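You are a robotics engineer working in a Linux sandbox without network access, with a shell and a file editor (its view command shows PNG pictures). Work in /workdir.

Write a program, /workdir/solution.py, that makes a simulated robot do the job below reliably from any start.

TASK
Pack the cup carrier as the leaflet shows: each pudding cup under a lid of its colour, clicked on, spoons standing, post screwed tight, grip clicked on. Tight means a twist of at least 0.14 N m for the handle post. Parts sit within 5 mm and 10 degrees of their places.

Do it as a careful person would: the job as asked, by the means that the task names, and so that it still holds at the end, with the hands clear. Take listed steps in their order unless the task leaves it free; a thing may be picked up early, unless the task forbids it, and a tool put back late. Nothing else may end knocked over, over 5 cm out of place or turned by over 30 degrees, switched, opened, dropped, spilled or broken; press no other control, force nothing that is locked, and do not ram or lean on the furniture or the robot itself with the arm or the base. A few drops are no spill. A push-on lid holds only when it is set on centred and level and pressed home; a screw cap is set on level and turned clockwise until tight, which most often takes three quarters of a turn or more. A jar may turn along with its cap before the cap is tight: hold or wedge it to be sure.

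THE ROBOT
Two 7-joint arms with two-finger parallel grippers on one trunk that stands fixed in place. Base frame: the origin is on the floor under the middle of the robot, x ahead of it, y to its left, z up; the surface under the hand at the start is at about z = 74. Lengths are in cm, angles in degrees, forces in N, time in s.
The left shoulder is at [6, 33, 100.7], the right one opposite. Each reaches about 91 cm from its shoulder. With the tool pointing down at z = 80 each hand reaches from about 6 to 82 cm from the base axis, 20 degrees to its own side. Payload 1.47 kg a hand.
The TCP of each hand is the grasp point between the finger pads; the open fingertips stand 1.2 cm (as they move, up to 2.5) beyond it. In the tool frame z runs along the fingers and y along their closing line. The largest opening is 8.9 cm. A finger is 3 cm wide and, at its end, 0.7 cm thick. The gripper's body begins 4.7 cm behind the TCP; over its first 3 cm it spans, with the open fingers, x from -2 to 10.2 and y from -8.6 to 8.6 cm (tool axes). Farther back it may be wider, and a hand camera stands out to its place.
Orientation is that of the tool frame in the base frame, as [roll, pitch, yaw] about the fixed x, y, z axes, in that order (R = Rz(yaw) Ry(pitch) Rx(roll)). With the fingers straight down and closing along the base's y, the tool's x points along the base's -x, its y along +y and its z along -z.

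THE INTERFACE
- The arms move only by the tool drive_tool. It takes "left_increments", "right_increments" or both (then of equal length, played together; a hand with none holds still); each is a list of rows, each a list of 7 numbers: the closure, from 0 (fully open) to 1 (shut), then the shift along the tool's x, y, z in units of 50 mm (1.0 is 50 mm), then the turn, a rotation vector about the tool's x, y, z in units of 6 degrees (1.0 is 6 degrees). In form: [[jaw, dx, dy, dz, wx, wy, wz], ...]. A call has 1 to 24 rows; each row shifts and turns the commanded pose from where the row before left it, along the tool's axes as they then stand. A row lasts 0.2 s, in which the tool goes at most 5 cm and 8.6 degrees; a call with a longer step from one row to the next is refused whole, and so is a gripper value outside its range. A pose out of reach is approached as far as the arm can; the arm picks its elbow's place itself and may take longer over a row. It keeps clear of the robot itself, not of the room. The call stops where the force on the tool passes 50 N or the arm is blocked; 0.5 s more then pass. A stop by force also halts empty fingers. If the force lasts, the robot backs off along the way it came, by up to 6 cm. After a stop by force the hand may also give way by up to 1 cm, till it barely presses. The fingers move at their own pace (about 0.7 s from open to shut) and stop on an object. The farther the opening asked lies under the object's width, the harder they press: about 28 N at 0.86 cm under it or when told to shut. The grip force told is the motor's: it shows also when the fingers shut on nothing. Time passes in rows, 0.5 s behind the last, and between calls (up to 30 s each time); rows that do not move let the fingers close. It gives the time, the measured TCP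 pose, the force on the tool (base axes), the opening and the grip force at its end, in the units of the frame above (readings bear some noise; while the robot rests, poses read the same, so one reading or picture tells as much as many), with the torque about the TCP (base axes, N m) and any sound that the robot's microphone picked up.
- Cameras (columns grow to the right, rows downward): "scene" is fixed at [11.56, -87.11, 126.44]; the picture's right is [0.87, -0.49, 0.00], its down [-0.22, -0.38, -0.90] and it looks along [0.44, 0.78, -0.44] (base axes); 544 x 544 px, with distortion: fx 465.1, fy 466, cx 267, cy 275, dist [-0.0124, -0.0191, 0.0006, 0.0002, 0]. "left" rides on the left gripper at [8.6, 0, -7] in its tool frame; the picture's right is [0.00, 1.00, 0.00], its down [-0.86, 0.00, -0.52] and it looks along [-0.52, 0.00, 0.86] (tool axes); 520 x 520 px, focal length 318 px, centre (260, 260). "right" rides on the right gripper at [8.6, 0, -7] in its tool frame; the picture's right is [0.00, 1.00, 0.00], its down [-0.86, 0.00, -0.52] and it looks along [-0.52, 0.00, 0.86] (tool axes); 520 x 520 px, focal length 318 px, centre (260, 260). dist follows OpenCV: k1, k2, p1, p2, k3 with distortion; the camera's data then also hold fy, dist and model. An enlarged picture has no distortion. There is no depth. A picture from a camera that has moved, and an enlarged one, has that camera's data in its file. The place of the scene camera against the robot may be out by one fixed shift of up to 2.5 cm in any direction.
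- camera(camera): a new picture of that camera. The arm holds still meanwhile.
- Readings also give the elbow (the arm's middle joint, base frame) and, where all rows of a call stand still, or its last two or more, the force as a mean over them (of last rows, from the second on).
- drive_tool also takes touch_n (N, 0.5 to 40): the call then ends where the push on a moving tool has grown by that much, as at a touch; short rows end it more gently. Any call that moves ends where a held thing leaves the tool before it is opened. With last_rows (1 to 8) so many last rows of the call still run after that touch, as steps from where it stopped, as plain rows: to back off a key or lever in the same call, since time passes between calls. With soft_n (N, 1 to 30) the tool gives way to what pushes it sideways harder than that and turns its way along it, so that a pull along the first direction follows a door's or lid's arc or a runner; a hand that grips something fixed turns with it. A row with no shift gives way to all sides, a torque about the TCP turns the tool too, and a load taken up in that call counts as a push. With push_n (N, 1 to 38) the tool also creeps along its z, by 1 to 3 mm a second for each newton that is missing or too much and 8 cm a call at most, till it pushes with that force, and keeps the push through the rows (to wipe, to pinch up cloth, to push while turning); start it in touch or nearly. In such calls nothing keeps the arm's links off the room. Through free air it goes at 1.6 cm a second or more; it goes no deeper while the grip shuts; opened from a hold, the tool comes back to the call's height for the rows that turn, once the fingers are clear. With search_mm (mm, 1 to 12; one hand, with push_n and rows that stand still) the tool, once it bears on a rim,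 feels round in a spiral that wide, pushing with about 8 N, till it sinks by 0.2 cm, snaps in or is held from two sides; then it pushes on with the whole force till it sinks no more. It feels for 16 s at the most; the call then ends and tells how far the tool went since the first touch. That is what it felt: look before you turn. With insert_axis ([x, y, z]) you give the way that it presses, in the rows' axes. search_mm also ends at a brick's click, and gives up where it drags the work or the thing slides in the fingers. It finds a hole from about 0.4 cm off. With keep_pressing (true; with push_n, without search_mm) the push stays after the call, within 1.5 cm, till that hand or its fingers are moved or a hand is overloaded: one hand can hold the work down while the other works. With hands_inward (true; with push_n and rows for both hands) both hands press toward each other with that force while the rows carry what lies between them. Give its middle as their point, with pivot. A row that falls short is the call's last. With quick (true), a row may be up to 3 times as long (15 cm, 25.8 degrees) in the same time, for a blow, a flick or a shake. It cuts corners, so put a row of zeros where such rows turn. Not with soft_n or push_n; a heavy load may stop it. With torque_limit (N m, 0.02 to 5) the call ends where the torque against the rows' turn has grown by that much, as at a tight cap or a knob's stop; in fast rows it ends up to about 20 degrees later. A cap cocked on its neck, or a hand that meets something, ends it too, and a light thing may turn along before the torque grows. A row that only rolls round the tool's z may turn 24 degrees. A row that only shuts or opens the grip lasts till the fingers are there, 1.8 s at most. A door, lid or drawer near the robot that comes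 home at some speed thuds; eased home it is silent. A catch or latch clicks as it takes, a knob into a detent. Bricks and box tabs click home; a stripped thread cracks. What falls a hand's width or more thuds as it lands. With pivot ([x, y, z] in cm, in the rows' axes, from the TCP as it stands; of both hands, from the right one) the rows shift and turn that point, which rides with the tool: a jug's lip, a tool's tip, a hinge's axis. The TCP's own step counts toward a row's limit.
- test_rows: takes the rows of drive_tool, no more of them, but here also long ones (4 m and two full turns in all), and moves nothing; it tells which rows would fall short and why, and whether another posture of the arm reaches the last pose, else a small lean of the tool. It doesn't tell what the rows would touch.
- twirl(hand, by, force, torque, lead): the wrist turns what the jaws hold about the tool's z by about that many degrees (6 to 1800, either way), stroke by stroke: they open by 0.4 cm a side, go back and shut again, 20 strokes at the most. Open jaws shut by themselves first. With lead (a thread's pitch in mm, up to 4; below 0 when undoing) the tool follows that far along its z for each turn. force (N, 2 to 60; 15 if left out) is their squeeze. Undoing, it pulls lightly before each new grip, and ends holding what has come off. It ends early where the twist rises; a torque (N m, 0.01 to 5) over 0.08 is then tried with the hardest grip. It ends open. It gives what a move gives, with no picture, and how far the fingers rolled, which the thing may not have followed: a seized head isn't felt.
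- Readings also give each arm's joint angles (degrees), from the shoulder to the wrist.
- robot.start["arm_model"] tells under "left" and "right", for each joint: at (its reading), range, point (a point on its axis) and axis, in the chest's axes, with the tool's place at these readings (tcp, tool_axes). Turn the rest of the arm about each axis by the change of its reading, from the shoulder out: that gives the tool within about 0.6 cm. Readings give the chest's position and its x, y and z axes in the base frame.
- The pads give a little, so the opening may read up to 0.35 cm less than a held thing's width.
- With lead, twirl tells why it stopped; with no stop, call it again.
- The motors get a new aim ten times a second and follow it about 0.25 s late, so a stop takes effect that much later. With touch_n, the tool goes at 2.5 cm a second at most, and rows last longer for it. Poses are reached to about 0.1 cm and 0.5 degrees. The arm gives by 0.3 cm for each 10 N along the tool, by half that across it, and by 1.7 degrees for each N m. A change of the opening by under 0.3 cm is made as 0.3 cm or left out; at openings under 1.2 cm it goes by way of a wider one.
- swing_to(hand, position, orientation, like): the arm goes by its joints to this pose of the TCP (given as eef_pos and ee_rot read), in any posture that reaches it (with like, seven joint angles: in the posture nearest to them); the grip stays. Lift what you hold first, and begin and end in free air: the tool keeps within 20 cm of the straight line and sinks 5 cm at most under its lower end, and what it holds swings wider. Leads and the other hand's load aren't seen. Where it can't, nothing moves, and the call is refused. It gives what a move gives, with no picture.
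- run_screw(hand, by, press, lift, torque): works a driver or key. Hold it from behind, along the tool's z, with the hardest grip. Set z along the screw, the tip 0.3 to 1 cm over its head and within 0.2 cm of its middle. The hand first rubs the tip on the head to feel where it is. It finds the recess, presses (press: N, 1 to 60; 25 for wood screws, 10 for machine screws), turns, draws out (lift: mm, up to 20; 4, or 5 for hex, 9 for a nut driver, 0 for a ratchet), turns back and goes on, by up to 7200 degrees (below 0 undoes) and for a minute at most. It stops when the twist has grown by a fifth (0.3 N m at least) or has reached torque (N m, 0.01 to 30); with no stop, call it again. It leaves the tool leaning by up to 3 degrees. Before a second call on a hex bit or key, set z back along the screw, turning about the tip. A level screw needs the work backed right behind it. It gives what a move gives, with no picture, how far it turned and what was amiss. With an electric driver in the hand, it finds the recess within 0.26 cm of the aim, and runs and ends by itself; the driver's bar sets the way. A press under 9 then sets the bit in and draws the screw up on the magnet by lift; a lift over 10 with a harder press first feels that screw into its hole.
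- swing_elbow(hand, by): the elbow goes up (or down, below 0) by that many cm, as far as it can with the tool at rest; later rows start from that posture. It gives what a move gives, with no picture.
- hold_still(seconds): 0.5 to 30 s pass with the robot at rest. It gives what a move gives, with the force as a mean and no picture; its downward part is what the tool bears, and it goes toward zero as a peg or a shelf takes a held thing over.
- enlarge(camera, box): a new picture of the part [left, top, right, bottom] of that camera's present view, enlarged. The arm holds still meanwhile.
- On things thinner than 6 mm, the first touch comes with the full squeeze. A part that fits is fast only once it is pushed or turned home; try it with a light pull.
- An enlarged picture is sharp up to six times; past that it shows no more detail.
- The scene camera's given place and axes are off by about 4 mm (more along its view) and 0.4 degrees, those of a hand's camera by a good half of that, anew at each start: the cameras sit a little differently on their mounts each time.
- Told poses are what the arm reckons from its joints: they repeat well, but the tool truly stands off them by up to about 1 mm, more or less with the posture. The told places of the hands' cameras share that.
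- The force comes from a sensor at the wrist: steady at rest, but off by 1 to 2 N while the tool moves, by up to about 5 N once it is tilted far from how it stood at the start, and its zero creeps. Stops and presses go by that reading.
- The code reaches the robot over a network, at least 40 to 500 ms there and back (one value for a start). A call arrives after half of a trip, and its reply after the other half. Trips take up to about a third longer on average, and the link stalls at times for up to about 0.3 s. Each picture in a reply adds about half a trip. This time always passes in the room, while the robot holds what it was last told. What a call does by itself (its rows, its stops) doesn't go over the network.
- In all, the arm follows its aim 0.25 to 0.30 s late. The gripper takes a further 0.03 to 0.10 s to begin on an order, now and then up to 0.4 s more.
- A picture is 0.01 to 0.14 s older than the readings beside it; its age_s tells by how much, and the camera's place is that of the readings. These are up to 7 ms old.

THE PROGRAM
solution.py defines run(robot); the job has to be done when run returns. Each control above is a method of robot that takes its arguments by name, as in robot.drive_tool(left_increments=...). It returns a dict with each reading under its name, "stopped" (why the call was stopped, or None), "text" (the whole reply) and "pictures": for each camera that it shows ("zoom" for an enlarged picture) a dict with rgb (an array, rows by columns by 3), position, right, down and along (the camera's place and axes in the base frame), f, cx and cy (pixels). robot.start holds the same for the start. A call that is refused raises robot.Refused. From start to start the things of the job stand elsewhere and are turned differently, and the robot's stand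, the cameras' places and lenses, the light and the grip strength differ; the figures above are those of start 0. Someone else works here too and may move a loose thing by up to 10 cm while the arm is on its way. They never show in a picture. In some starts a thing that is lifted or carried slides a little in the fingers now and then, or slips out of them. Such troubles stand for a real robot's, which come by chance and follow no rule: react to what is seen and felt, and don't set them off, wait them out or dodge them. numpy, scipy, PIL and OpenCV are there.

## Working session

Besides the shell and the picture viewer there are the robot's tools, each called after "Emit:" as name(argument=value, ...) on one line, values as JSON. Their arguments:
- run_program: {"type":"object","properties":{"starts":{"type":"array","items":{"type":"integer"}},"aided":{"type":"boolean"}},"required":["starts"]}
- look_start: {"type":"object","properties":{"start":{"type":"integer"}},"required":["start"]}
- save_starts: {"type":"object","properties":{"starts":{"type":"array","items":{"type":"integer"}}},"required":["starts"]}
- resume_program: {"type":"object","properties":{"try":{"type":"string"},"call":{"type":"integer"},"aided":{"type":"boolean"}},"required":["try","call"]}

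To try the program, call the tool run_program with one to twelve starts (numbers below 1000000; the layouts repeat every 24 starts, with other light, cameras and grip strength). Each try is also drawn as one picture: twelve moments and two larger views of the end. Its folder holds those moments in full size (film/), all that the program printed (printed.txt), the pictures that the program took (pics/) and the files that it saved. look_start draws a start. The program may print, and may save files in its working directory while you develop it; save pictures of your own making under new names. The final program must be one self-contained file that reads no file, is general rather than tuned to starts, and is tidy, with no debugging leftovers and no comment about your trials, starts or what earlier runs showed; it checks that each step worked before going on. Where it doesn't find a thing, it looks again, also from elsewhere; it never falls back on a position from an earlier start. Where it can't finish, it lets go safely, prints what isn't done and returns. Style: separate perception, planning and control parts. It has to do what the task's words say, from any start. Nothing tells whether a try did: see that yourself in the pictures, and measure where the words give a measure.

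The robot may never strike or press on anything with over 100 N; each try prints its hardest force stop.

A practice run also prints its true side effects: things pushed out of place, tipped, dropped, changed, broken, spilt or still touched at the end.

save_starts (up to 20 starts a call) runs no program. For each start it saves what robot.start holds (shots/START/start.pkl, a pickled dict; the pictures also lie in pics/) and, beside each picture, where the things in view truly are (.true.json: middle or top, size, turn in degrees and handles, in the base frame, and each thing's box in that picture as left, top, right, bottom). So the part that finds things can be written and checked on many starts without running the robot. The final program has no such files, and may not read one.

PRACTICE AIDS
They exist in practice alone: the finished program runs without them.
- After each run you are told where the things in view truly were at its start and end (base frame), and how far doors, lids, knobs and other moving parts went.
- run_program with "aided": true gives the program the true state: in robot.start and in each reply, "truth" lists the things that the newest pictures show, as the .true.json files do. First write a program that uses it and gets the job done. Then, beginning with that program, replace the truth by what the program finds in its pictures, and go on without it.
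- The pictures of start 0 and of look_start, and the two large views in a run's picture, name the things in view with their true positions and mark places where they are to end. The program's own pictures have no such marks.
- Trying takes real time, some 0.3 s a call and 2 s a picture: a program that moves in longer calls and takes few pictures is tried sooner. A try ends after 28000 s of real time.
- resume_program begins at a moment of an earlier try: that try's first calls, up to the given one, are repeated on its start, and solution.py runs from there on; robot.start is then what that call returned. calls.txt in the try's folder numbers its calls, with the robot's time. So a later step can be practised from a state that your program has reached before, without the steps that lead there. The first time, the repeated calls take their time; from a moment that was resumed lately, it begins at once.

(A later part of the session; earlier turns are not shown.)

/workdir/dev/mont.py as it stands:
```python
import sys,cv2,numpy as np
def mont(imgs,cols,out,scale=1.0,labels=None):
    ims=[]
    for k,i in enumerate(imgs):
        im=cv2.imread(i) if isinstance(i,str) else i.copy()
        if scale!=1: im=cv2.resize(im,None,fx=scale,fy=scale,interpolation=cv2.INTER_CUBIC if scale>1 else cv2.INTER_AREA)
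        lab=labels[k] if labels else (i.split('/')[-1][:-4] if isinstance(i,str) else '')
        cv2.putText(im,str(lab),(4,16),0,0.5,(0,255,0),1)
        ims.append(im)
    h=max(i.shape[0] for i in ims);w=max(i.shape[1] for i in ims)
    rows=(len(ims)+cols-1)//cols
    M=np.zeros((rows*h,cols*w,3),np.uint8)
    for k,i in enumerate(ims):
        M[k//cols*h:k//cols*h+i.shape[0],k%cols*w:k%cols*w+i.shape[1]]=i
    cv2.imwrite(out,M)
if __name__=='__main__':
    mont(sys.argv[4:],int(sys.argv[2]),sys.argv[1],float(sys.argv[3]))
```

```bash
cd /workdir/dev; cat src/60_space.py src/61_moves.py
```

```text
# ======================================================================================
# Planning: free space, routes and viewpoints
# ======================================================================================


class Load(namedtuple("Load", "part pose grasp")):
    """A part in the fingers, with its pose in the tool frame."""

    @property
    def points(self):
        surface = self.part.shape.surface
        return self.pose(surface[::1 + len(surface) // 150])


@lru_cache(maxsize=None)
def padded_hand(opening):
    """Boxes of the fingers and of the rest of the hand, the larger for being less exactly known."""
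    low, high = hand_boxes(opening)
    padding = np.array([0.0] * 4 + [0.2] * 4 + [0.5] * 5)[:, None]
    low, high = low - padding, high + padding
    return [(low[:8], high[:8]), (low[8:], high[8:])], box_corners(low, high).reshape(-1, 3)


class Obstacles:
    """The scene, but for one part, as a cloud of points over the board and the table."""

    FAR = 2.0  # larger gaps are not told apart

    def __init__(self, scene, but=None):
        self.scene = scene
        corners = box_corners(scene.board_low[None], scene.board_high[None])[0][[1, 3, 7, 5]] - 0.15 * Z
        rim = np.concatenate([np.linspace(a, b, 160) for a, b in zip(corners, np.roll(corners, 1, 0))])
        self.points = np.concatenate([scene.board(rim)] + [pose(shape.surface) for shape, pose in scene.things(but)])
        self.tree = cKDTree(self.points)

    def headroom(self, points):
        """How high the lowest of some points is over the board or the table."""
        scene = self.scene
        local = scene.board.inverse()(points)
        over_board = ((local > scene.board_low - 0.2) & (local < scene.board_high + 0.2))[:, :2].all(1)
        return (local[:, 2] + np.where(over_board, 0.0, BOARD_THICKNESS)).min()

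    def gap(self, points):
        return min(self.FAR, self.tree.query(points, distance_upper_bound=self.FAR)[0].min())

    def room(self, tool, opening, load=None):
        """The gap between the hand, with its load, and the nearest thing."""
        groups, corners = padded_hand(round(opening, 1))
        if self.headroom(tool(corners)) < 0.12:
            return -1.0
        room = self.gap(tool(load.points)) if load else self.FAR
        local = (self.points - tool.p) @ tool.R
        local = local[local[:, 2] < groups[0][1][:, 2].max() + self.FAR]
        for low, high in groups:
            near = local[((local > low.min(0) - self.FAR) & (local < high.max(0) + self.FAR)).all(1)]
            if len(near):
                room = min(room, box_distance(near, low, high).min())
        return room

    def hides(self, eye, point, spare):
        """Whether something stands on a line of sight, leaving aside its last stretch."""
        line = np.linspace(point + spare * unit(eye - point), eye, 30)
        return self.gap(line) < 0.8


def plan_route(arm, obstacles, start, roll, goal, opening, load):
    """Legs of poses that lead the hand to a goal, up and over whatever is in the way; None if there are none."""
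    ends = [(end.p, min(obstacles.room(end, opening, load) - 0.25, 1.2)) for end in (start, goal)]
    outline_points = np.concatenate([padded_hand(round(opening, 1))[1]] + ([load.points] if load else []))

    def raised(tool, level):
        return tool.moved(max(0.0, level - tool(outline_points)[:, 2].min()) * Z)

    def is_clear(legs):
        for tool in itertools.chain(*legs):
            wanted = min([1.2] + [room + 0.15 * max(0.0, np.linalg.norm(tool.p - p) - 3) for p, room in ends])
            if obstacles.room(tool, opening, load) < wanted:
                return False
        return True

    if start.apart(goal)[0] < 9 and start.apart(goal)[1] < 20 and is_clear([arm.sweep(start, goal, roll=roll)]):
        return [arm.sweep(start, goal, roll=roll)]
    for height, bulge in sorted(itertools.product(range(8, 36, 3), (0, 8, 16)), key=sum):
        a, b = (raised(end, obstacles.scene.board_level + height) for end in (start, goal))
        across = arm.sweep(a, b, roll=roll)
        across = [tool.moved(-bulge * math.sin(math.pi * (i + 1) / len(across)) * X) for i, tool in enumerate(across)]
        legs = [[arm.pulled_in(tool) for tool in leg] for leg in (arm.sweep(start, a), across, arm.sweep(b, goal))]
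        if is_clear(legs):
            return legs
    return None


def plan_viewpoint(hands, obstacles, point, directions, distance, spare=3.5):
    """A hand and a tool pose from which its camera sees a point, from about one of these directions; or None."""
    options = []
    for (rank, hand), heading, lean, dip, farther in itertools.product(
            enumerate(hands), ANY_TURN, (-75, -60, -45, -31, -15, 0, 12, 24), (-0.35, -0.1, 0.15), (0, 4, 8)):
        tool = hand.camera.aimed(point, heading, lean, distance + farther, dip)
        eye = tool(hand.camera.mount.p)
        options.append((min(angle_between(eye - point, direction) for direction in directions) / 6 + 1.2 * rank
                        + 0.15 * farther + abs(dip + 0.1) + max(0, -lean - 31, lean) / 30, hand, tool, eye))
    best = (math.inf, None)
    for cost, hand, tool, eye in sorted(options, key=lambda option: option[0]):
        if cost >= best[0]:
            break
        cost += hand.arm.strain(tool)
        if cost < best[0] and obstacles.room(tool, MAX_OPENING) > 1.5:
            cost += 4 * obstacles.hides(eye, point, spare)
            best = min(best, (cost, (hand, tool)), key=lambda pair: pair[0])
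    return best[1]


def plan_sighting(hand, obstacles, tool, mark):
    """A pose near a tool pose from which the camera shows a mark beside the load; or None."""
    load = hand.load
    shows = hand.camera.field(load.grasp.width, load.part.shape, load.pose)
    heading = heading_and_lean(tool)[0]
    options = []
    for rise, aside, side in itertools.product((0, 2, 4, 7, 10), (0, 2.5, 5, 7.5), range(0, 360, 45)):
        if aside or not side:
            pose = tool.moved(rise * Z + aside * toward(heading + side))
            options.append((0.04 * (rise + aside) - shows(pose.inverse()(mark)).mean(), pose))
    for _, pose in sorted(options, key=lambda option: option[0]):
        if hand.arm.strain(pose) < math.inf and obstacles.room(pose, load.grasp.width, load) > 0.7:
            return pose
    return None
# ======================================================================================
# Planning: grasps and moves
# ======================================================================================

Goal = namedtuple("Goal", "pose seat entry cost")  # a pose for a part; without a seat, a stop on its way
Move = namedtuple("Move", "part hand grasp goal")


class Grasp(namedtuple("Grasp", "hold width opening cost")):
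    """A way to take a part; hold is the tool's pose in the part's frame."""

    def standoff(self, shape):
        """How far back along the fingers their tips are clear of the part."""
        local = self.hold.inverse()(shape.surface)
        return fingertip(self.opening) - local[np.abs(local[:, 0]) < 2.5, 2].min() + 1.3


def backed(tool, distance):
    return tool.moved(-distance * tool.axis)


def lean_cost(axis):
    lean = angle_between(axis, -Z)
    return min(lean / 25, (lean / 25) ** 2) + lean / 100


def grasps_of(kind, pose):
    """Every grasp of a part that comes more or less from above."""
    grasps = []
    for pinch in kind.pinches:
        spin = 0.0
        if pinch.sides is ANY_TURN:
            spin = bearing(pose.R.T @ Z) if pose.tilt > 3 else -pose.yaw
        for side, tilt in itertools.product(pinch.sides, range(-132, 133, 6)):
            R = turn((side + spin) * Z) @ turn(tilt * Y) @ POINTING_DOWN
            _, closing, fingers = (pose.R @ R).T
            if fingers[2] > -0.35 or abs(closing[2]) > 0.55:
                continue
            for (depth, offset, cost), (play, tightness) in itertools.product(pinch.bites, ((1.7, 0.0), (0.9, 1.0))):
                hold = Pose(pinch.height * Z - R @ (offset, 0.0, fingertip(pinch.width) - depth), R)
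                opening = min(MAX_OPENING, max(pinch.width, 1.5) + play)
                grasps.append(Grasp(hold, pinch.width, opening, cost + tightness))
    return grasps


def comes_to_rest(scene, kind, pose):
    """The pose that a part takes when it is let go of in this one."""
    if kind is LIDS and 1 <= pose.tilt < 60:
        return upright(flat(pose.p) + scene.board_level * Z)
    return pose


class MovePlanner:
    """Finds how to get one part to a seat: at once, or by way of stops where it is taken anew."""

    GAIN = 0.25  # a move has to be that much easier to be worth searching on for

    def __init__(self, scene, hands, part, shunned):
        self.scene, self.hands, self.part, self.shunned = scene, hands, part, shunned
        self.obstacles = Obstacles(scene, part)
        self.costs, self.outlooks = {}, {}

    def station_cost(self, hand, grasp, pose, lift):
        """What it costs to close or open the fingers on the part in this pose, and to lift or lower it there."""
        tool = pose @ grasp.hold
        key = (hand, grasp.opening, lift, *np.round(tool.p, 1), *np.round(tool.R[:, ::2].ravel(), 2))
        if key not in self.costs:
            self.costs[key] = self.assess(hand, grasp, tool, lift)
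        return self.costs[key]

    def assess(self, hand, grasp, tool, lift):
        arm, obstacles, shape = hand.arm, self.obstacles, self.part.shape
        if arm.strain(tool) == math.inf or obstacles.room(tool, grasp.width) < 0.15:
            return math.inf
        standoff = grasp.standoff(shape)
        clear, lifted = backed(tool, standoff), tool.moved(lift * Z)
        cost = max(arm.strain(pose) for pose in (tool, clear, lifted))
        if cost == math.inf:
            return cost
        room = box_distance(grasp.hold.inverse()(shape.surface), *hand_boxes(grasp.opening)).min() + 0.5
        if room < 0.7:
            return math.inf
        for pose, opening in ((tool, grasp.opening), (backed(tool, standoff / 2), grasp.opening),
                              (clear, grasp.opening), (tool.moved(lift / 2 * Z), grasp.width), (lifted, grasp.width)):
            room = min(room, obstacles.room(pose, opening))
            if room < 0.2:
                return math.inf
        failures = sum(other is hand and np.less(tool.apart(pose), (3, 25)).all() for other, pose in self.shunned)
        return cost + 2 * max(0.0, 0.9 - room) + 2.5 * failures

    def best_goal(self, hand, grasp, goals, limit, leads_on=lambda goal: True):
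        """The goal that costs least with this grasp, if less than the limit, and that cost."""
        best = None
        fingers = grasp.hold.axis
        for estimate, i in sorted((goal.cost + lean_cost(goal.pose.R @ fingers), i) for i, goal in enumerate(goals)):
            if estimate >= limit - self.GAIN * bool(best):
                break
            goal = goals[i]
            if goal.seat and self.part.kind is POSTS and angle_between(fingers, -Z) > 3:
                continue
            cost = estimate + self.station_cost(hand, grasp, goal.pose, goal.entry + 1.5)
            if cost < limit and leads_on(goal):
                best, limit = goal, cost
        return best, limit

    def best_move(self, pose, goals, limit, leads_on=lambda goal: True):
        """The easiest move from a pose to one of the goals, or None."""
        if not goals:
            return None
        best, lift = None, self.part.kind.entry + 1.5
        ups = np.unique(np.round([goal.pose.R[2] for goal in goals], 3), axis=0)
        options = [(grasp.cost + lean_cost(pose.R @ grasp.hold.axis), grasp)
                   for grasp in grasps_of(self.part.kind, pose)]
        options = [(cost + lean_cost(X * math.sqrt(1 - min(1.0, down ** 2)) + Z * down), cost, grasp)
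                   for cost, grasp in options for down in [(ups @ grasp.hold.axis).min()] if down < 0.05]
        for least, cost, grasp in sorted(options, key=lambda option: option[0]):
            if least >= limit:
                break
            for rank, hand in enumerate(self.hands):
                picking = cost + 0.2 * rank + self.station_cost(hand, grasp, pose, lift)
                if picking + least - cost < limit:
                    goal, placing = self.best_goal(hand, grasp, goals, limit - picking, leads_on)
                    if goal:
                        best, limit = Move(self.part, hand, grasp, goal), picking + placing - self.GAIN
        return best

    def seat_goals(self):
        """The poses in which the part would fill a seat that is free."""
        scene, part = self.scene, self.part
        return [Goal(scene.seat_pose(seat) @ upright((0, 0, 0), yaw), seat, part.kind.entry, 0.0)
                for seat in scene.seats if seat.takes(part) and not scene.is_blocked(scene.seat_pose(seat), part)
                for yaw in part.kind.turns]

    def free_spots(self, radius, count=10):
        """Places on the board with room around them, and what each costs."""
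        scene = self.scene
        xs, ys = (np.arange(scene.board_low[i] + radius, scene.board_high[i] - radius, 1.5) for i in (0, 1))
        spots = scene.board(np.array([(x, y, 0.0) for x in xs for y in ys]))
        tall = self.obstacles.points[self.obstacles.points[:, 2] > scene.board_level + 0.3]
        room = cKDTree(tall[:, :2]).query(spots[:, :2])[0] - radius
        costs = 0.25 * np.maximum(0, 5 - room) + np.abs(spots[:, 1]) / 80
        chosen = []
        for i in np.argsort(costs):
            if room[i] > 1.0 and len(chosen) < count and all(np.linalg.norm(spots[i] - p) > 6 for p, _ in chosen):
                chosen.append((spots[i], costs[i]))
        return chosen

    def standing_stops(self):
        scene, part = self.scene, self.part
        if part.kind is not SPOONS:
            return [Goal(upright(spot, yaw), None, 0.0, cost)
                    for spot, cost in self.free_spots(2.8) for yaw in range(0, 360, 30)]
        holders = scene.rack + [scene.seat_pose(seat) for seat in scene.seats if seat.takes(part)]
        return [Goal(upright(holder.p, yaw), None, part.kind.entry, 0.0)
                for holder in holders if not scene.is_blocked(holder, part) for yaw in range(0, 360, 30)]

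    def lying_stops(self, rests):
        shape, stops = self.part.shape, []
        for (spot, cost), rest, yaw in itertools.product(self.free_spots(shape.radius), rests, range(0, 360, 30)):
            pose = Pose((0, 0, 0), turn(yaw * Z) @ rest)
            stops.append(Goal(pose.moved(spot - flat(pose(shape.middle)) - shape.lowest(pose) * Z), None, 0.0, cost))
        return stops

    def plan(self, pose, stops, limit):
        """The first move of a way to a seat with so many stops, or None."""
        if stops == 0:
            return self.best_move(pose, self.seat_goals(), limit)
        goals = self.standing_stops()
        if pose.tilt > 10 and (stops > 1 or self.part.kind is LIDS):
            goals += self.lying_stops([pose.R] if pose.tilt < 120 else self.part.kind.rests[:1])
        budget = iter(range(12))

        def leads_on(goal):
            key = (stops, *np.round(goal.pose.p), *np.round(goal.pose.axis, 1), round(goal.pose.yaw))
            if key not in self.outlooks and next(budget, None) is not None:
                rest = comes_to_rest(self.scene, self.part.kind, goal.pose)
                self.outlooks[key] = self.plan(rest, stops - 1, limit) is not None
            return self.outlooks.get(key, False)

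        return self.best_move(pose, goals, limit, leads_on)


def plan_move(scene, hands, parts, shunned):
    """The next move that brings one of these parts to its seat or nearer to it, or None."""
    planners = [MovePlanner(scene, hands, part, shunned) for part in sorted(parts, key=lambda part: not part.standing)]
    for stops, limit in ((0, 2.5), (0, 4.5), (1, 5.0), (0, 7.0), (1, 9.0), (2, 9.0), (0, 14.0), (1, 14.0), (2, 14.0)):
        for planner in planners:
            move = planner.plan(planner.part.pose, stops, limit)
            if move:
                return move
    return None


def plan_put_down(scene, hand, shunned):
    """A goal at which a hand can be rid of its load, or None."""
    part, held, grasp = hand.load
    planner = MovePlanner(scene, [hand], part, shunned)
    goals = planner.standing_stops() + [goal._replace(cost=goal.cost + 4)
                                        for goal in planner.lying_stops(part.kind.rests[:1])]
    goals = [goal._replace(pose=goal.pose.moved(rise * Z), cost=goal.cost + 3 * rise)
             for goal in goals for rise in (0.0, 0.4, 1.0)]
    return planner.best_goal(hand, grasp._replace(hold=held.inverse()), goals, 50.0)[0]


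def plan_press(hands, obstacles, point):
    """A hand and a tool pose in which its shut fingers stand on a point, or None."""
    options = []
    for (rank, hand), heading, lean in itertools.product(enumerate(hands), ANY_TURN, (0, -8, -16)):
        tool = tool_pose(point, heading, lean * Y)
        tool = backed(tool, fingertip(0.0))
        strain = max(hand.arm.strain(tool.moved(rise * Z)) for rise in (0, 2))
        if strain < math.inf:
            room = obstacles.room(tool.moved(0.8 * Z), 0.0)
            options.append((strain + 0.7 * rank - lean / 6 + (9 if room < 0.5 else 0), hand, tool))
    return min(options, key=lambda option: option[0])[1:] if options else None
```

```bash
cd /workdir/dev; cat src/70_hand.py; cat debug.py
```

```text
# ======================================================================================
# Control: one hand
# ======================================================================================


class Trouble(Exception):
    """A step did not go as planned."""


def thinned(start, poses, step):
    """As few of these poses as rows of this length allow."""
    kept = []
    for pose, after in zip(poses, poses[1:] + [None]):
        if after is None or np.greater((kept or [start])[-1].apart(after), (step, 8.2)).any():
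            kept.append(pose)
    return kept


class Hand:
    """An arm with its gripper and camera."""

    def __init__(self, robot, side):
        self.robot, self.side = robot, side
        self.arm = Arm(side, robot.start)
        self.read(robot.start)
        self.camera = Camera(robot.start["pictures"][side], self.pose)
        self.asked_opening, self.load = MAX_OPENING, None

    def read(self, reply):
        angles = reply[self.side + "_ee_rot"]
        self.pose = Pose(reply[self.side + "_eef_pos"], Rotation.from_euler("xyz", angles, degrees=True).as_matrix())
        self.opening = reply[self.side + "_grip_width"]
        self.force = np.array(reply[self.side + "_contact_force"])
        self.roll = self.arm.roll_sign * reply[self.side + "_joint angles"][6]
        self.stopped, self.text = reply.get("stopped"), reply.get("text", "")

    def look(self):
        picture = self.robot.camera(camera=self.side)["pictures"][self.side]
        return View(picture, self.camera, self.pose, round(self.opening, 1))

    def drive(self, poses, openings=None, **options):
        """Runs one row for each pose, up to a stop."""
        rows, openings = [], openings or [self.asked_opening] * len(poses)
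        for before, pose, opening in zip([self.pose] + poses, poses, openings):
            change = before.inverse() @ pose
            rows.append([1 - opening / MAX_OPENING, *(change.p / 5).tolist(), *(turn_of(change.R) / 6).tolist()])
        self.asked_opening = openings[-1]
        calls = math.ceil(len(rows) / 24)
        for part in np.array_split(np.array(rows), calls):
            self.read(self.robot.drive_tool(**{self.side + "_increments": part.tolist()}, **options))
            if self.load and ("left the tool" in self.text or self.opening < self.load.grasp.width - 0.6):
                part, self.load = self.load.part, None
                raise Trouble(f"the {part} slipped from the fingers")
            if "out of reach" in self.text and self.pose.apart(poses[-1])[0] > 0.5:
                raise Trouble(f"the {self.side} arm fell short")
            if self.stopped:
                if not options:
                    raise Trouble(f"the {self.side} arm was stopped")
                return

    def follow(self, legs, opening):
        """Goes along the legs of a route; the fingers take their new opening once the first is behind."""
        poses, openings = [], []
        for i, leg in enumerate(legs):
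            leg = thinned((poses or [self.pose])[-1], leg, 4.5 if i == 1 else 3.0)
            leg += leg[-1:] * (i < len(legs) - 1)
            poses += leg
            openings += [self.asked_opening if i == 0 and len(legs) > 1 else opening] * len(leg)
        self.drive(poses, openings)

    def move_to(self, goal, tolerance=0.3):
        """Goes straight to a pose, and again if the arm stays behind."""
        for _ in range(3):
            self.drive(thinned(self.pose, self.arm.sweep(self.pose, goal, roll=self.roll), 2.0))
            miss = goal.p - self.pose.p
            if max(np.linalg.norm(flat(miss)), abs(miss[2]) / 3) < tolerance and self.pose.apart(goal)[1] < 0.7:
                return

    def feel_to(self, goal, force=3.0, step=0.3):
        """Goes slowly to a pose or a touch; gives how far from the pose it ended."""
        way = unit(goal.p - self.pose.p)
        count = math.ceil(self.pose.apart(goal)[0] / step)
        self.drive([goal.moved(-way * step * k) if k < count - 1 else self.pose.moved(way * 0.1)
                    for k in range(count - 1, -1, -1)] + [goal] * (count == 1), touch_n=force)
        return (goal.p - self.pose.p) @ way

    def set_opening(self, opening):
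        self.drive([self.pose], [opening])

    def release(self):
        load, self.load = self.load, None
        load.part.pose = self.pose @ load.pose
        self.set_opening(load.grasp.opening)

    def push_down(self, force):
        """Pushes the load down by as far as the arm gives under this force; tells whether something clicked."""
        way = -Z - 0.24 * toward(self.arm.azimuth(self.pose))
        depths = np.arange(0.2, 0.064 * force + 0.5, 0.2)
        self.drive([self.pose.moved(way * depth) for depth in depths], touch_n=force)
        clicked = "snap" in self.text
        if self.force[2] > 4:
            self.drive([self.pose.moved(-way * 0.055 * self.force[2])])
        return clicked or "snap" in self.text

    def press(self, force):
        """Presses on what the fingers touch; tells whether something clicked."""
        self.drive([self.pose] * 8, push_n=force, soft_n=4)
        return "snap" in self.text

    def twirl(self, angle, torque):
        """Screws in what the fingers hold and ends open; tells whether the twist reached the torque."""
        self.load = None
        self.read(self.robot.twirl(hand=self.side, by=angle, force=25, torque=torque, lead=1.0))
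        self.asked_opening = min(MAX_OPENING, self.opening)
        return "rose to the torque" in self.text

# ---- development harness (not part of the final file)
import pickle as _pk, sys as _sys, time as _time, traceback as _tb, re as _re
np.set_printoptions(suppress=True,precision=2,linewidth=200)
class _Rec:
    def __init__(s,robot):
        s._r=robot; s.start=robot.start; s.Refused=robot.Refused; s.n=0; s.truth=None; s.clock=0
        s._f=None if ('replay' in _G) else open('calls.pkl','wb')
        if s._f: _pk.dump({**robot.start,'pictures':{c:{a:b for a,b in p.items() if a!='rgb'} for c,p in robot.start['pictures'].items()}},s._f)
    def __getattr__(s,name):
        def call(**k):
            r=getattr(s._r,name)(**k); s.n+=1
            if r.get('truth') and 'pictures' in r and r['pictures']: s.truth=r['truth']
            s.clock=r.get('clock',s.clock)
            if s._f:
                q={a:b for a,b in r.items() if a in('pictures','stopped','clock') or a.startswith(('left_','right_')) or a=='truth' and name=='camera'}; q['text']='\n'.join(l for l in r['text'].split('\n') if not l.startswith(('left_','right_','chest','clock','truth','  ','{','[')))[:600]
                if q.get('pictures'): q['pictures']={c:{a:b for a,b in p.items() if a!='rgb'} for c,p in q['pictures'].items()}
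                _pk.dump((name,{a:(np.float16(b) if 'incr' in a else b) for a,b in k.items()},q),s._f); s._f.flush()
            if name!='camera':
                t=[l for l in r['text'].split('\n') if l.startswith(('heard','stopped','fingers','row')) or 'reach' in l or 'short' in l]
                t=[l for l in t if 'as much as was asked' not in l]
                if t: _log('    !',' | '.join(t)[:230])
            return r
        return call
_G={}
def _log(*a):
    if 'f' in _G: print('%4d'%_G['r'].n,*a,file=_G['f'],flush=True)
def _true(part,pose):
    T=_G['r'].truth
    if not T: return ''
    m=pose(part.shape.middle); c=[t for t in T if t['name'].split()[-1]==part.kind.name]
    if not c: return ''
    t=min(c,key=lambda t:np.linalg.norm(m-t['centre']))
    if np.linalg.norm(m-t['centre'])>4: return ' [no truth]'
    return ' [err %s tilt %d yawerr %d]'%((m-t['centre']).round(2),t['tilt'],wrap(pose.yaw-t['yaw']-90))
def _P(part): return '%s%s t%.0f y%.0f s%.2f%s'%(part,part.middle.round(1),part.pose.tilt,part.pose.yaw,part.score,'' if part.standing else ' LYING')
def _wrap(owner,name,after):
    f=owner[name] if isinstance(owner,dict) else getattr(owner,name)
    def g(*a,**k):
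        t=_time.process_time(); pre=[getattr(x,'pose',None) for x in a]; r=f(*a,**k); after(r,_time.process_time()-t,pre,*a,**k); return r
    owner.__setitem__(name,g) if isinstance(owner,dict) else setattr(owner,name,g)
def _mv(m,t,pre,*a):
    if not m: return _log('PLAN none %.0fs'%t)
    a,b=m.part.pose@m.grasp.hold,m.goal.pose@m.grasp.hold; h=lambda T:'h%.0f l%.0f'%(heading_and_lean(T)[0],heading_and_lean(T)[1][1])
    _log('PLAN',_P(m.part),m.hand.side,'w%.1f/%.1f c%.1f'%m.grasp[1:],h(a),'->',m.goal.seat or 'stop %s t%.0f'%(m.goal.pose.p.round(0),m.goal.pose.tilt),h(b),'%.0fs clock %d'%(t,_G['r'].clock))
_g=globals()
_wrap(_g,'plan_move',_mv)
_wrap(_g,'track',lambda r,t,pre,sc,p,*a:_log('  track',_P(p),'moved',(p.pose.p-pre[1].p).round(2),'' if r else 'FAILED',_true(p,p.pose)))
def _ll(r,t,pre,load,view):
    e=Evidence(Model(load.part.shape,load.part.colour),[view]); c=load.part.shape.middle
    _log('  load shift',(r(c)-load.pose(c)).round(2),'rot',turn_of(r.R@load.pose.R.T).round(1),'s%.2f n%d'%e.match(view.tool@r,1.5),_true(load.part,view.tool@r))
_wrap(_g,'locate_load',_ll)
_wrap(_g,'track_carrier',lambda r,t,pre,sc,v,h=None:_log('  carrier',*((r.p.round(2),'y%.1f'%r.yaw,'s%.2f n%d'%Evidence(CARRIER_MODEL,v,sc.things(h)[1:]).match(r,1.5)) if r else ('LOST',))))
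_wrap(_g,'calibrate',lambda r,t,pre,v,c:_log('calibrated',r.p,'y%.1f'%r.yaw,*[(c.correction.p.round(2),turn_of(c.correction.R).round(2)) for c in dict.fromkeys(x.camera for x in v)]))
_wrap(_g,'read_label',lambda r,t,pre,sc,c,v:len(v)==1 and _log('  label y%.0f'%c.pose.yaw,_true(c,c.pose)))
_wrap(Hand,'feel_to',lambda r,t,pre,h,g,*a:_log('  feel short %.2f lateral'%r,(h.pose.p-g.p)[:2].round(2),'F',h.force))
def _sv(r,t,pre,s,*a):
    sc=s.scene; _log('SURVEY',[sum(p.kind is K for p in sc.parts) for K in STEPS],'seated',sum(bool(p.seat) for p in sc.parts),'%.0fs'%t,'; '.join(_P(p) for p in sc.parts if not p.seat and (not p.standing or p.kind is GRIPS)))
_wrap(Packer,'survey',_sv)
_wrap(Packer,'press_home',lambda r,t,pre,s,p:_log('  press_home',r))
_wrap(Packer,'finish',lambda r,t,pre,s,p,c:_log('  finish',r,'off',(p.pose.p-s.scene.seat_pose(p.seat).p).round(2)))
_wrap(Scene,'forget',lambda r,t,pre,s,p:_log('  forget',_P(p)))
def _pp(p): return None if p is None else tuple(p.p.tolist()+turn_of(p.R).tolist())
def _state():
    P=_G['packer']; sc=P.scene
    return dict(carrier=_pp(sc.carrier),board=_pp(sc.board),low=sc.board_low.copy(),high=sc.board_high.copy(),leaflet=_pp(sc.leaflet),holders=[_pp(h) for h in sc.holders],rack=len(sc.rack),
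        pattern=[s.colour for s in sc.seats[:6]],cams={h.side:_pp(h.camera.correction) for h in P.hands},first=P.hands[0].side,
        parts=[(p.kind.name,p.colour,_pp(p.pose),p.standing,sc.seats.index(p.seat) if p.seat else None,p.label_read) for p in sc.parts])
def _enc(x):
    if isinstance(x,View): return ('view',x.n)
    if isinstance(x,Load): return ('load',_enc(x.part),_pp(x.pose),(_pp(x.grasp.hold),)+tuple(x.grasp[1:]))
    if isinstance(x,Part): return ('part',_G['packer'].scene.parts.index(x))
    if isinstance(x,Scene): return ('scene',)
    if isinstance(x,Hand): return ('hand',x.side)
    if isinstance(x,Pose): return ('pose',_pp(x))
    if isinstance(x,(list,tuple)): return ('list',[_enc(y) for y in x])
    return ('raw',x)
def _snap(name):
    f=_g[name]
    def g(*a,**k):
        if _G['r']._f:
            try:
                with open('snaps.pkl','ab') as o: _pk.dump((name,_G['r'].n,_state(),[_enc(x) for x in a]),o)
            except Exception as e: _log('snap failed',name,repr(e))
        return f(*a,**k)
    _g[name]=g
for _n in ('track','locate_load','track_carrier','read_label','update_parts','plan_move','calibrate','find_parts','drop_missing','find_board','plan_put_down','find_again'): _snap(_n)
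_look=Hand.look
def _l(s): v=_look(s); v.n=_G['r'].n; return v
Hand.look=_l
_init=Packer.__init__
def _i(s,robot): _G['packer']=s; _init(s,robot)
Packer.__init__=_i
_run=run
def run(robot,log='log.txt'):
    _G['r']=_Rec(robot); _G['f']=open(log,'w'); out=_sys.stdout; t=_time.time()
    class Tee:
        def write(s,x):
            if x.strip(): _log('PRINT',x.strip())
            if x.startswith(('Stopped','The carrier','While')): out.write(x[:200]+'\n')
        def flush(s): pass
    _sys.stdout=Tee()
    try: _run(_G['r'])
    except Exception:
        _log('CRASH',_tb.format_exc()); out.write('crash '+_tb.format_exc()[-200:])
        if ('replay' in _G): raise
    finally:
        _sys.stdout=out; _G['r']._f and _G['r']._f.close(); _log('END clock',_G['r'].clock,'real %.0f cpu %.0f'%(_time.time()-t,_time.process_time()))
```

```bash
cd /workdir/dev; cat src/80_task.py; cat lib.py
```

```text
# ======================================================================================
# Control: the job
# ======================================================================================

TABLE_GUESS = 74.0
TIGHTENING_TORQUE = 0.2  # N m; the job asks for 0.14
MOST_TROUBLES = 10  # in a row, without a seat being filled
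MOST_MOVES = 100


class GiveUp(Exception):
    """The job cannot be finished."""


class Packer:
    def __init__(self, robot):
        self.hands = [Hand(robot, "left"), Hand(robot, "right")]  # the one at work comes first
        self.left, self.right = self.hands
        self.scene = Scene(upright((60.0, -8.0, TABLE_GUESS + BOARD_THICKNESS)))
        self.shunned = []  # hands and tool poses that have failed

    # ---------------------------------------------------------------- moving about

    def travel(self, hand, goal, opening=None):
        """Takes a hand to a pose, after the other one has made way."""
        if hand is not self.hands[0]:
            self.park(self.hands[0])
            self.hands.reverse()
        load, opening = hand.load, hand.asked_opening if opening is None else opening
        legs = plan_route(hand.arm, Obstacles(self.scene, load and load.part), hand.pose, hand.roll, goal,
                          load.grasp.width if load else opening, load)
        if legs is None:
            self.shunned.append((hand, goal))
            raise Trouble(f"there is no free way for the {hand.side} hand")
        hand.follow(legs, opening)

    def park(self, hand):
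        self.travel(hand, tool_pose((38.0, 45.0 * hand.arm.sign, self.scene.table_level + 30), 0.0))

    def look_down(self, hand, spot):
        """A view straight down on a spot, from well above everything."""
        tool = hand.camera.aimed(flat(spot) + self.scene.board_level * Z, 0.0, -31.0, 42.0, -0.1)
        self.travel(hand, hand.arm.pulled_in(tool), MAX_OPENING)
        return hand.look()

    def look_at(self, point, sides, elevation, distance=20.0, hands=None):
        """A view of a point from about one of these sides."""
        directions = [toward(side) + math.tan(math.radians(elevation)) * Z for side in sides]
        found = plan_viewpoint(hands or self.hands, Obstacles(self.scene), point, directions, distance)
        if not found:
            return self.look_down(self.left if point[1] > 0 else self.right, point)
        self.travel(*found, MAX_OPENING)
        return found[0].look()

    # ---------------------------------------------------------------- getting to know the table

    def search_carrier(self, hand, spots):
        for spot in spots:
            view = self.look_down(hand, np.array(spot))
            if hand.load:
                view.hide(hand.load.part.shape, hand.pose @ hand.load.pose)
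            pose = find_carrier([view], self.scene.board_level, self.scene.things(hand.load and hand.load.part)[1:])
            if pose:
                return pose
        raise GiveUp("the carrier is nowhere to be seen")

    def feel_carrier_height(self, hand):
        """Sets the height of carrier and board by touching the rim of a ring."""
        rim = self.scene.carrier((RINGS[4][0] - 2.5, 0.0, RING_TOP))
        tool = backed(tool_pose(rim, self.scene.carrier.yaw), fingertip(0.0))
        self.travel(hand, tool.moved(4 * Z), 0.0)
        touched = hand.feel_to(tool.moved(-1.6 * Z), 2.5, 0.25) > 0.15
        rise = hand.pose.p[2] - tool.p[2]
        hand.move_to(tool.moved(5 * Z))
        if touched:
            self.scene.carrier = self.scene.board = self.scene.carrier.moved(rise * Z)
        return touched

    def overview(self, hand, rows=(3.0, -13.0), columns=(6.0, 22.0, 39.0)):
        """Views from above of this hand's side of the board."""
        spots = [self.scene.board((x, hand.arm.sign * y, 0.0))
                 for i, x in enumerate(rows) for y in columns[::-1 if i % 2 else 1]]
        return [self.look_down(hand, spot) for spot in spots]

    def get_bearings(self):
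        """Finds the carrier, learns the cameras on it, and takes in the board, the leaflet and the parts."""
        scene = self.scene
        spots = [(x, y, 0.0) for x in (60, 48, 70) for y in (-8, -26, 10)]
        for first in range(3):
            scene.carrier = scene.board = self.search_carrier(self.right, spots[first:] + spots[:first])
            if self.feel_carrier_height(self.right):
                break
        else:
            raise GiveUp("the carrier could not be felt where it was seen")
        views, slanted = [], []
        for hand in (self.right, self.left):
            ahead = bearing(scene.carrier.p - hand.arm.shoulder)
            slanted += [self.look_at(scene.carrier.p, [ahead + twist], 62, 29, [hand]) for twist in (-115, 0, 115)]
            views += self.overview(hand)
        scene.carrier = scene.board = calibrate(slanted + views, scene.carrier)
        find_board(scene, views)
        self.read_leaflet(views)
        self.survey(views)
        scene.rack = [upright(spoon.pose.p) for spoon in scene.loose(SPOONS) if spoon.standing]
        scene.holders = scene.rack + [upright(post.pose.p) for post in scene.loose(POSTS) if post.standing]

    def read_leaflet(self, views):
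        scene = self.scene
        for y in (-15.0, 0.0, -28.0, 12.0):
            scene.leaflet = find_leaflet(scene, views)
            pattern = scene.leaflet and read_pattern(scene, views)
            if pattern and all(pattern.count(colour) == 2 for colour in FLAVOURS):
                scene.seats = seats_for(pattern)
                return
            views = views + [self.look_down(self.right, scene.board((8.0, y, 0.0)))]
        raise GiveUp("the leaflet could not be read")

    def survey(self, views=None):
        """Brings the scene up to date; takes closer looks at doubtful parts and wider ones for missing parts."""
        scene = self.scene
        if views is None:
            views = sum((self.overview(hand) for hand in list(self.hands)), [])
            self.locate_carrier(self.hands[0], views)
        known = list(scene.parts)
        update_parts(scene, views)
        if not scene.is_complete():
            views += sum((self.overview(hand, (14.0, -20.0), (0.0, 30.0, 52.0)) for hand in list(self.hands)), [])
            update_parts(scene, views)
        for part in [part for part in scene.parts if part not in known and is_doubtful(scene, part)]:
            hand = self.left if part.middle[1] > 0 else self.right
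            ahead = bearing(part.middle - hand.arm.shoulder)
            close = [self.look_at(part.middle, [ahead + twist], 60) for twist in (-100, 100)]
            find_again(scene, part, close + views)

    def locate_carrier(self, hand, views):
        scene = self.scene
        pose = track_carrier(scene, views, hand.load and hand.load.part)
        if pose is None:
            spots = [scene.carrier.p + shift for shift in (0, -8 * X, 10 * Y, -10 * Y, 6 * X)]
            pose = self.search_carrier(hand, spots)
            pose = pose.moved((scene.board_level - pose.p[2]) * Z)
        moved = pose.apart(scene.carrier)[0] > 1.0
        scene.move_carrier(pose)
        return not moved

    def face_label(self, cup):
        """Looks at a standing cup from where an edge of its label seems to be, until one is seen squarely."""
        for sides in ((1, -1), (1, -1), (1,), (-1,)):
            if not cup.label_read:
                view = self.look_at(cup.middle, [cup.pose.yaw + 180 + side * (LABEL_HALF_WIDTH - 10) for side in sides], 42)
                if not track(self.scene, cup, [view]):
                    raise Trouble(f"the {cup} is not where it was")
                read_label(self.scene, cup, [view])
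        cup.label_read = True

    # ---------------------------------------------------------------- moving a part

    def pick(self, move):
        """Takes hold of a part and lifts it; tells whether it was where the move was planned for."""
        part, hand, grasp, _ = move
        planned, standoff = part.pose, grasp.standoff(part.shape)
        self.travel(hand, backed(planned @ grasp.hold, standoff), grasp.opening)
        if not track(self.scene, part, [hand.look()]):
            raise Trouble(f"the {part} is not where it was")
        if np.greater(part.pose.apart(planned), (0.7, 8.0)).any():
            return False
        tool = (part.pose if not part.standing else upright(part.pose.p, part.pose.yaw)) @ grasp.hold
        tool = tool.moved(part.pose(grasp.hold.p) - tool.p)
        hand.move_to(backed(tool, standoff - 0.6), 0.1)
        short = hand.feel_to(tool, 4.0, 0.5)
        if short < 0.4:
            if hand.stopped:
                hand.drive([backed(hand.pose, 0.15)])
            hand.set_opening(0.0)
        if short >= 0.4 or abs(hand.opening - grasp.width) > 0.45:
            self.shunned.append((hand, tool))
            hand.set_opening(grasp.opening)
            hand.move_to(backed(tool, standoff))
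            raise Trouble(f"the fingers did not get round the {part}")
        held = grasp.hold.inverse().moved(hand.pose.inverse()(tool.p) * (1, 0, 1))
        hand.load = Load(part, held, grasp)
        hand.move_to(hand.pose.moved((part.kind.entry + 1.5) * Z), 0.5)
        return True

    def sight(self, hand, goal):
        """Sees the load and its seat in one picture; gives the pose for the part as it is now known."""
        scene, part = self.scene, hand.load.part
        for _ in range(3):
            pose = goal.pose if not goal.seat else self.goal_in_seat(goal)
            above = (pose @ hand.load.pose.inverse()).moved((goal.entry + 1.5) * Z)
            mark = pose(lathe((min(part.shape.radius, 2.6), goal.entry), (0.8, goal.entry), sides=12))
            self.travel(hand, plan_sighting(hand, Obstacles(scene, part), above, mark) or above)
            view = hand.look()
            hand.load = hand.load._replace(pose=locate_load(hand.load, view))
            view.hide(part.shape, hand.pose @ hand.load.pose)
            if not goal.seat:
                return pose
            if self.locate_carrier(hand, [view]):
                base = goal.seat.base and goal.seat.base.part
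                if base and not track(scene, base, [view], part):
                    raise Trouble(f"the {base} is not in its seat")
                return self.goal_in_seat(goal)
        raise Trouble("the carrier does not stay in its place")

    def goal_in_seat(self, goal):
        seat = self.scene.seat_pose(goal.seat)
        yaw = min(goal.seat.kind.turns, key=lambda yaw: abs(wrap(seat.yaw + yaw - goal.pose.yaw)))
        return seat @ upright((0, 0, 0), yaw)

    def lower(self, hand, goal):
        """Brings the load to its goal and lowers it until it bears."""
        part = hand.load.part
        leeway = {"post": 0.9, "grip": 0.5}.get(part.kind.name, 0.45) if goal.seat or goal.entry else 1.2
        for nudge in (0.0 * X, 0.0 * X, 0.2 * X, -0.2 * X, 0.2 * Y, -0.2 * Y):
            tool = (self.sight(hand, goal) @ hand.load.pose.inverse()).moved(nudge)
            self.travel(hand, tool.moved((goal.entry + 1.5) * Z))
            hand.move_to(tool.moved((goal.entry + 0.5) * Z), 0.05)
            hand.feel_to(tool.moved(-0.7 * Z))
            if hand.pose.p[2] - tool.p[2] < leeway:
                return
            hand.move_to(tool.moved((goal.entry + 1.5) * Z))
        self.shunned.append((hand, tool))
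        raise Trouble(f"the {part} does not go down into its place")

    def let_go(self, hand, goal):
        """Opens the fingers and draws them clear of the part."""
        part, _, grasp = hand.load
        hand.release()
        if goal.pose.tilt < 1:
            foot = goal.pose.p if part.kind is SPOONS else flat(part.pose.p) + goal.pose.p[2] * Z
            part.pose = upright(foot, part.pose.yaw)
        part.pose = comes_to_rest(self.scene, part.kind, part.pose)
        part.standing = part.pose.tilt < 1
        return backed(hand.pose, grasp.standoff(part.shape))

    def put_aside(self, hand):
        """Sets the load down wherever there is room."""
        goal = plan_put_down(self.scene, hand, self.shunned)
        if goal is None:
            raise GiveUp(f"there is no room to put the {hand.load.part} down")
        self.lower(hand, goal)
        hand.move_to(self.let_go(hand, goal))

    def carry_out(self, move):
        part, hand, _, goal = move
        if not self.pick(move):
            return
        self.lower(hand, goal)
        seat = goal.seat
        clicked = bool(seat and seat.base) and hand.push_down(22.0)
        clear = self.let_go(hand, goal)
        if seat:
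            self.scene.fill(seat, part)
            seat.tries += 1
        tight = not seat or part.kind is not POSTS or self.tighten(hand, move.grasp)
        hand.move_to(clear)
        view = hand.look()
        if not track(self.scene, part, [view]):
            raise Trouble(f"the {part} did not stay where it was put")
        if part.kind is CUPS and part.standing:
            part.label_votes, part.label_read = 0.1 * part.label_votes, False
            read_label(self.scene, part, [view])
        if seat and not (tight and self.finish(part, clicked)):
            self.scene.unseat(part)

    # ---------------------------------------------------------------- making a part fast

    def tighten(self, hand, grasp):
        """Screws the post in until a second turn, too, meets the torque."""
        tight = any(hand.twirl(720, TIGHTENING_TORQUE) for _ in range(4)) and hand.twirl(60, TIGHTENING_TORQUE)
        hand.set_opening(grasp.opening)
        return tight

    def press_home(self, part):
        """Presses on a lid or the grip with shut fingers; tells whether it is home."""
        top = part.pose(part.shape.height * Z)
        found = plan_press(self.hands, Obstacles(self.scene), top)
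        if not found:
            return False
        hand, tool = found
        self.travel(hand, tool.moved(2 * Z), 0.0)
        hand.feel_to(tool.moved(-0.8 * Z))
        clicked = hand.press(38.0)
        home = hand.pose.p[2] - tool.p[2] < 0.2
        hand.move_to(tool.moved(3 * Z))
        return clicked or home

    def finish(self, part, clicked):
        """Does and checks what a part needs once it is in its seat; tells whether it sits as it should."""
        seat = part.seat
        if seat.base and not clicked and not self.press_home(part):
            return False
        if part.kind is CUPS:
            self.face_label(part)
        wanted = self.scene.seat_pose(seat)
        turned = min(abs(wrap(part.pose.yaw - wanted.yaw - yaw)) for yaw in part.kind.turns)
        if part.kind.turns is not ANY_TURN and turned > 6 + 1.5 * seat.tries and seat.tries < 4:
            return False
        return np.linalg.norm(flat(part.pose.p - wanted.p)) < 0.5

    # ---------------------------------------------------------------- the whole

    def undone(self):
        return [seat for seat in self.scene.seats if not seat.part]

    def next_move(self):
        """The next move for the first step of the leaflet that is not done."""
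        kind = self.undone()[0].kind
        for cup in self.scene.loose(CUPS):
            if cup.standing:
                self.face_label(cup)
        parts = [part for part in self.scene.loose(kind) if any(seat.takes(part) for seat in self.undone())]
        move = plan_move(self.scene, self.hands, parts, self.shunned)
        if move is None:
            raise Trouble(f"no way is seen to bring the next {kind.name} to its seat")
        return move

    def recover(self):
        hand = self.hands[0]
        if hand.load:
            self.put_aside(hand)
        self.survey()

    def pack(self):
        self.get_bearings()
        troubles, upset, fewest = 0, False, len(self.undone())
        for _ in range(MOST_MOVES):
            try:
                if upset:
                    self.recover()
                upset = False
                if not self.undone():
                    self.check_carrier()
                    if not self.undone():
                        return
                self.carry_out(self.next_move())
                if len(self.undone()) < fewest:
                    troubles, fewest = 0, len(self.undone())
            except Trouble as trouble:
                print(f"Looking again: {trouble}.")
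                troubles, upset = troubles + 1, True
                if troubles > MOST_TROUBLES:
                    break
        raise GiveUp("too much went wrong")

    def check_carrier(self):
        """A last look at the packed carrier from two sides; what is not in its seat counts as undone."""
        hand, middle = self.hands[0], self.scene.carrier.p + 5 * Z
        ahead = bearing(middle - hand.arm.shoulder)
        views = [self.look_at(middle, [ahead + twist], 65, 32) for twist in (-90, 90)]
        self.locate_carrier(self.hands[0], views)
        drop_missing(self.scene, views)

    def withdraw(self):
        """Lets go of any load where it is safe and takes the hand away from the work."""
        hand = self.hands[0]
        for step in (self.put_aside,) * bool(hand.load) + (self.park,):
            try:
                step(hand)
            except (Trouble, GiveUp) as trouble:
                print(f"While withdrawing: {trouble}.")


def run(robot):
    packer = Packer(robot)
    try:
        packer.pack()
    except (GiveUp, Trouble, robot.Refused) as reason:
        left = "; ".join(map(str, packer.undone())) if packer.scene.seats else "all of it"
        print(f"Stopped: {reason}. Not done: {left}.")
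    else:
        print("The carrier is packed.")
    packer.withdraw()
import glob,sys,pickle,time,os
sys.path.insert(0,'/workdir/dev')
from mont import mont
for _f in sorted(glob.glob('/workdir/dev/src/*.py')): exec(compile(open(_f).read(),_f,'exec'))
np.set_printoptions(suppress=True,precision=2,linewidth=170)
from tools import loadpic
def draw(view,items,scale=2,crop=None,free=False):
    im=cv2.resize(view.raw[:,:,::-1],None,fx=scale,fy=scale,interpolation=cv2.INTER_CUBIC)
    if free:
        cs,_=cv2.findContours(cv2.resize(view.free.astype('u1'),None,fx=scale,fy=scale,interpolation=0),1,1); cv2.drawContours(im,cs,-1,(255,128,0),1)
    for m,p in items:
        if (p.p-view.pose.p)@view.pose.axis<3: continue
        for u,v in view.project(p(m.edges(p,view)[0])):
            if abs(u)+abs(v)<3000: cv2.circle(im,(int(((u+.5)*scale-.5)*16),int(((v+.5)*scale-.5)*16)),11,(0,255,0) if m.tint!='teal' else (0,0,255),-1,16,4)
    if crop is not None:
        P,r=crop; u,v=(view.project(P)*scale).astype(int); r=int(r*scale); im=cv2.copyMakeBorder(im,r,r,r,r,0); u=np.clip(u,0,int(520*scale));v=np.clip(v,0,int(520*scale)); im=im[v:v+2*r,u:u+2*r]
    return im
class FakeRobot:
    class Refused(Exception): pass
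    def __init__(s,k): s.start=pickle.load(open('/workdir/shots/%d/start.pkl'%k,'rb'))
def _load(f):
    out=[]
    if os.path.exists(f):
        with open(f,'rb') as o:
            while True:
                try: out.append(pickle.load(o))
                except Exception: break
    return out
class Run:
    def __init__(s,name):
        s.dir=sorted(glob.glob('/workdir/runs/'+name))[-1]; s.name=s.dir.split('/')[-1]; s.calls=_load(s.dir+'/calls.pkl'); s.start=s.calls[0]; s.snaps=_load(s.dir+'/snaps.pkl')
        for c,p in s.start['pictures'].items(): p['rgb']=cv2.imread('%s/pics/000_%s.png'%(s.dir,c))[:,:,::-1].copy()
        s.packer=Packer(s); s.hands={h.side:h for h in s.packer.hands}
    def view(s,n):
        name,k,r=s.calls[n]; side=k['camera']; h=s.hands[side]
        h.read(next((c[2] for c in s.calls[n:0:-1] if c[0]!='camera' and side+'_eef_pos' in c[2]),s.start))
        pic=dict(r['pictures'][side]); pic['rgb']=cv2.imread(picfile(s.dir,n))[:,:,::-1].copy()
        v=View(pic,h.camera,h.pose,round(h.opening,1)); v.n=n; return v
    def shots(s,a=1,b=9999): return [n for n,c in enumerate(s.calls) if n and c[0]=='camera' and a<=n<=b]
    def truth(s,n,part,pose=None):
        T=[t for t in s.calls[n][2].get('truth') or [] if t['name'].split()[-1]==part.kind.name]; m=(pose or part.pose)(part.shape.middle)
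        t=min(T,key=lambda t:np.linalg.norm(m-t['centre'])) if T else None
        return t if t and np.linalg.norm(m-t['centre'])<3 else None
    def restore(s,snap):
        name,n,st,args=snap; P=lambda x:x and Pose(x[:3],turn(x[3:])); sc=Scene(P(st['carrier'])); sc.board=P(st['board']); sc.board_low,sc.board_high=st['low'].copy(),st['high'].copy(); sc.leaflet=P(st['leaflet'])
        sc.holders=[P(h) for h in st['holders']]; sc.rack=sc.holders[:st['rack']]; sc.seats=seats_for(st['pattern']) if st['pattern'] else []
        for side,c in st['cams'].items(): s.hands[side].camera.correction=P(c)
        for k,c,p,standing,seat,lr in st['parts']:
            part=Part(next(K for K in STEPS if K.name==k),c,P(p),standing); part.label_read=lr; sc.parts.append(part)
            if seat is not None: sc.fill(sc.seats[seat],part)
        def dec(x):
            t=x[0]
            return s.view(x[1]) if t=='view' else Load(dec(x[1]),P(x[2]),Grasp(P(x[3][0]),*x[3][1:])) if t=='load' else sc.parts[x[1]] if t=='part' else sc if t=='scene' else s.hands[x[1]] if t=='hand' else P(x[1]) if t=='pose' else [dec(y) for y in x[1]] if t=='list' else x[1]
        s.scene=s.packer.scene=sc; return [dec(a) for a in args]
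    def find(s,name,n=None): return [x for x in s.snaps if x[0]==name and (n is None or x[1]==n)]

def fileview(d,n,hands,opening=8.89):
    f=picfile('/workdir/runs/'+d,n); h=hands['left' if 'left' in f else 'right']; v=View(loadpic(f),h.camera,None,opening); v.tool=v.told@h.camera.mount.inverse(); v.n=n; return v

def picfile(d,n):
    """the picture of call n"""
    cams=[int(l.split()[0]) for l in open(d+'/calls.txt') if l.split()[-1] in('camera','enlarge')]
    return sorted(glob.glob(d+'/pics/*.png'),key=lambda f:int(f.split('/')[-1].split('_')[0]))[3+cams.index(n)]
def edit(f,*pairs):
    f='/workdir/dev/'+f; s=open(f).read()
    for a,b in zip(pairs[::2],pairs[1::2]):
        if isinstance(a,tuple):
            i=s.index(a[0]); j=s.index(a[1],i) if a[1] else len(s); s=s[:i]+b+s[j:]
        else:
            assert a in s,a; s=s.replace(a,b,1)
    open(f,'w').write(s)
def old(k):
    d=pickle.load(open('/workdir/runs/008_start%d/data.pkl'%k,'rb')); c=pickle.load(open('/workdir/dev/calib.pkl','rb'))[k]; H={h.side:h for h in Packer(FakeRobot(k)).hands}
    H['left'].camera.set_error(c[2]); H['right'].camera.set_error(c[3]); V=[View(s['pic'],H[s['side']].camera,Pose(s['p'],s['R']),round(s['w'],1)) for s in d['shots']]
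    sc=Scene(Pose(c[0],c[1])); return sc,[V[i] for i in (0,1,2,6,7,8)]
```

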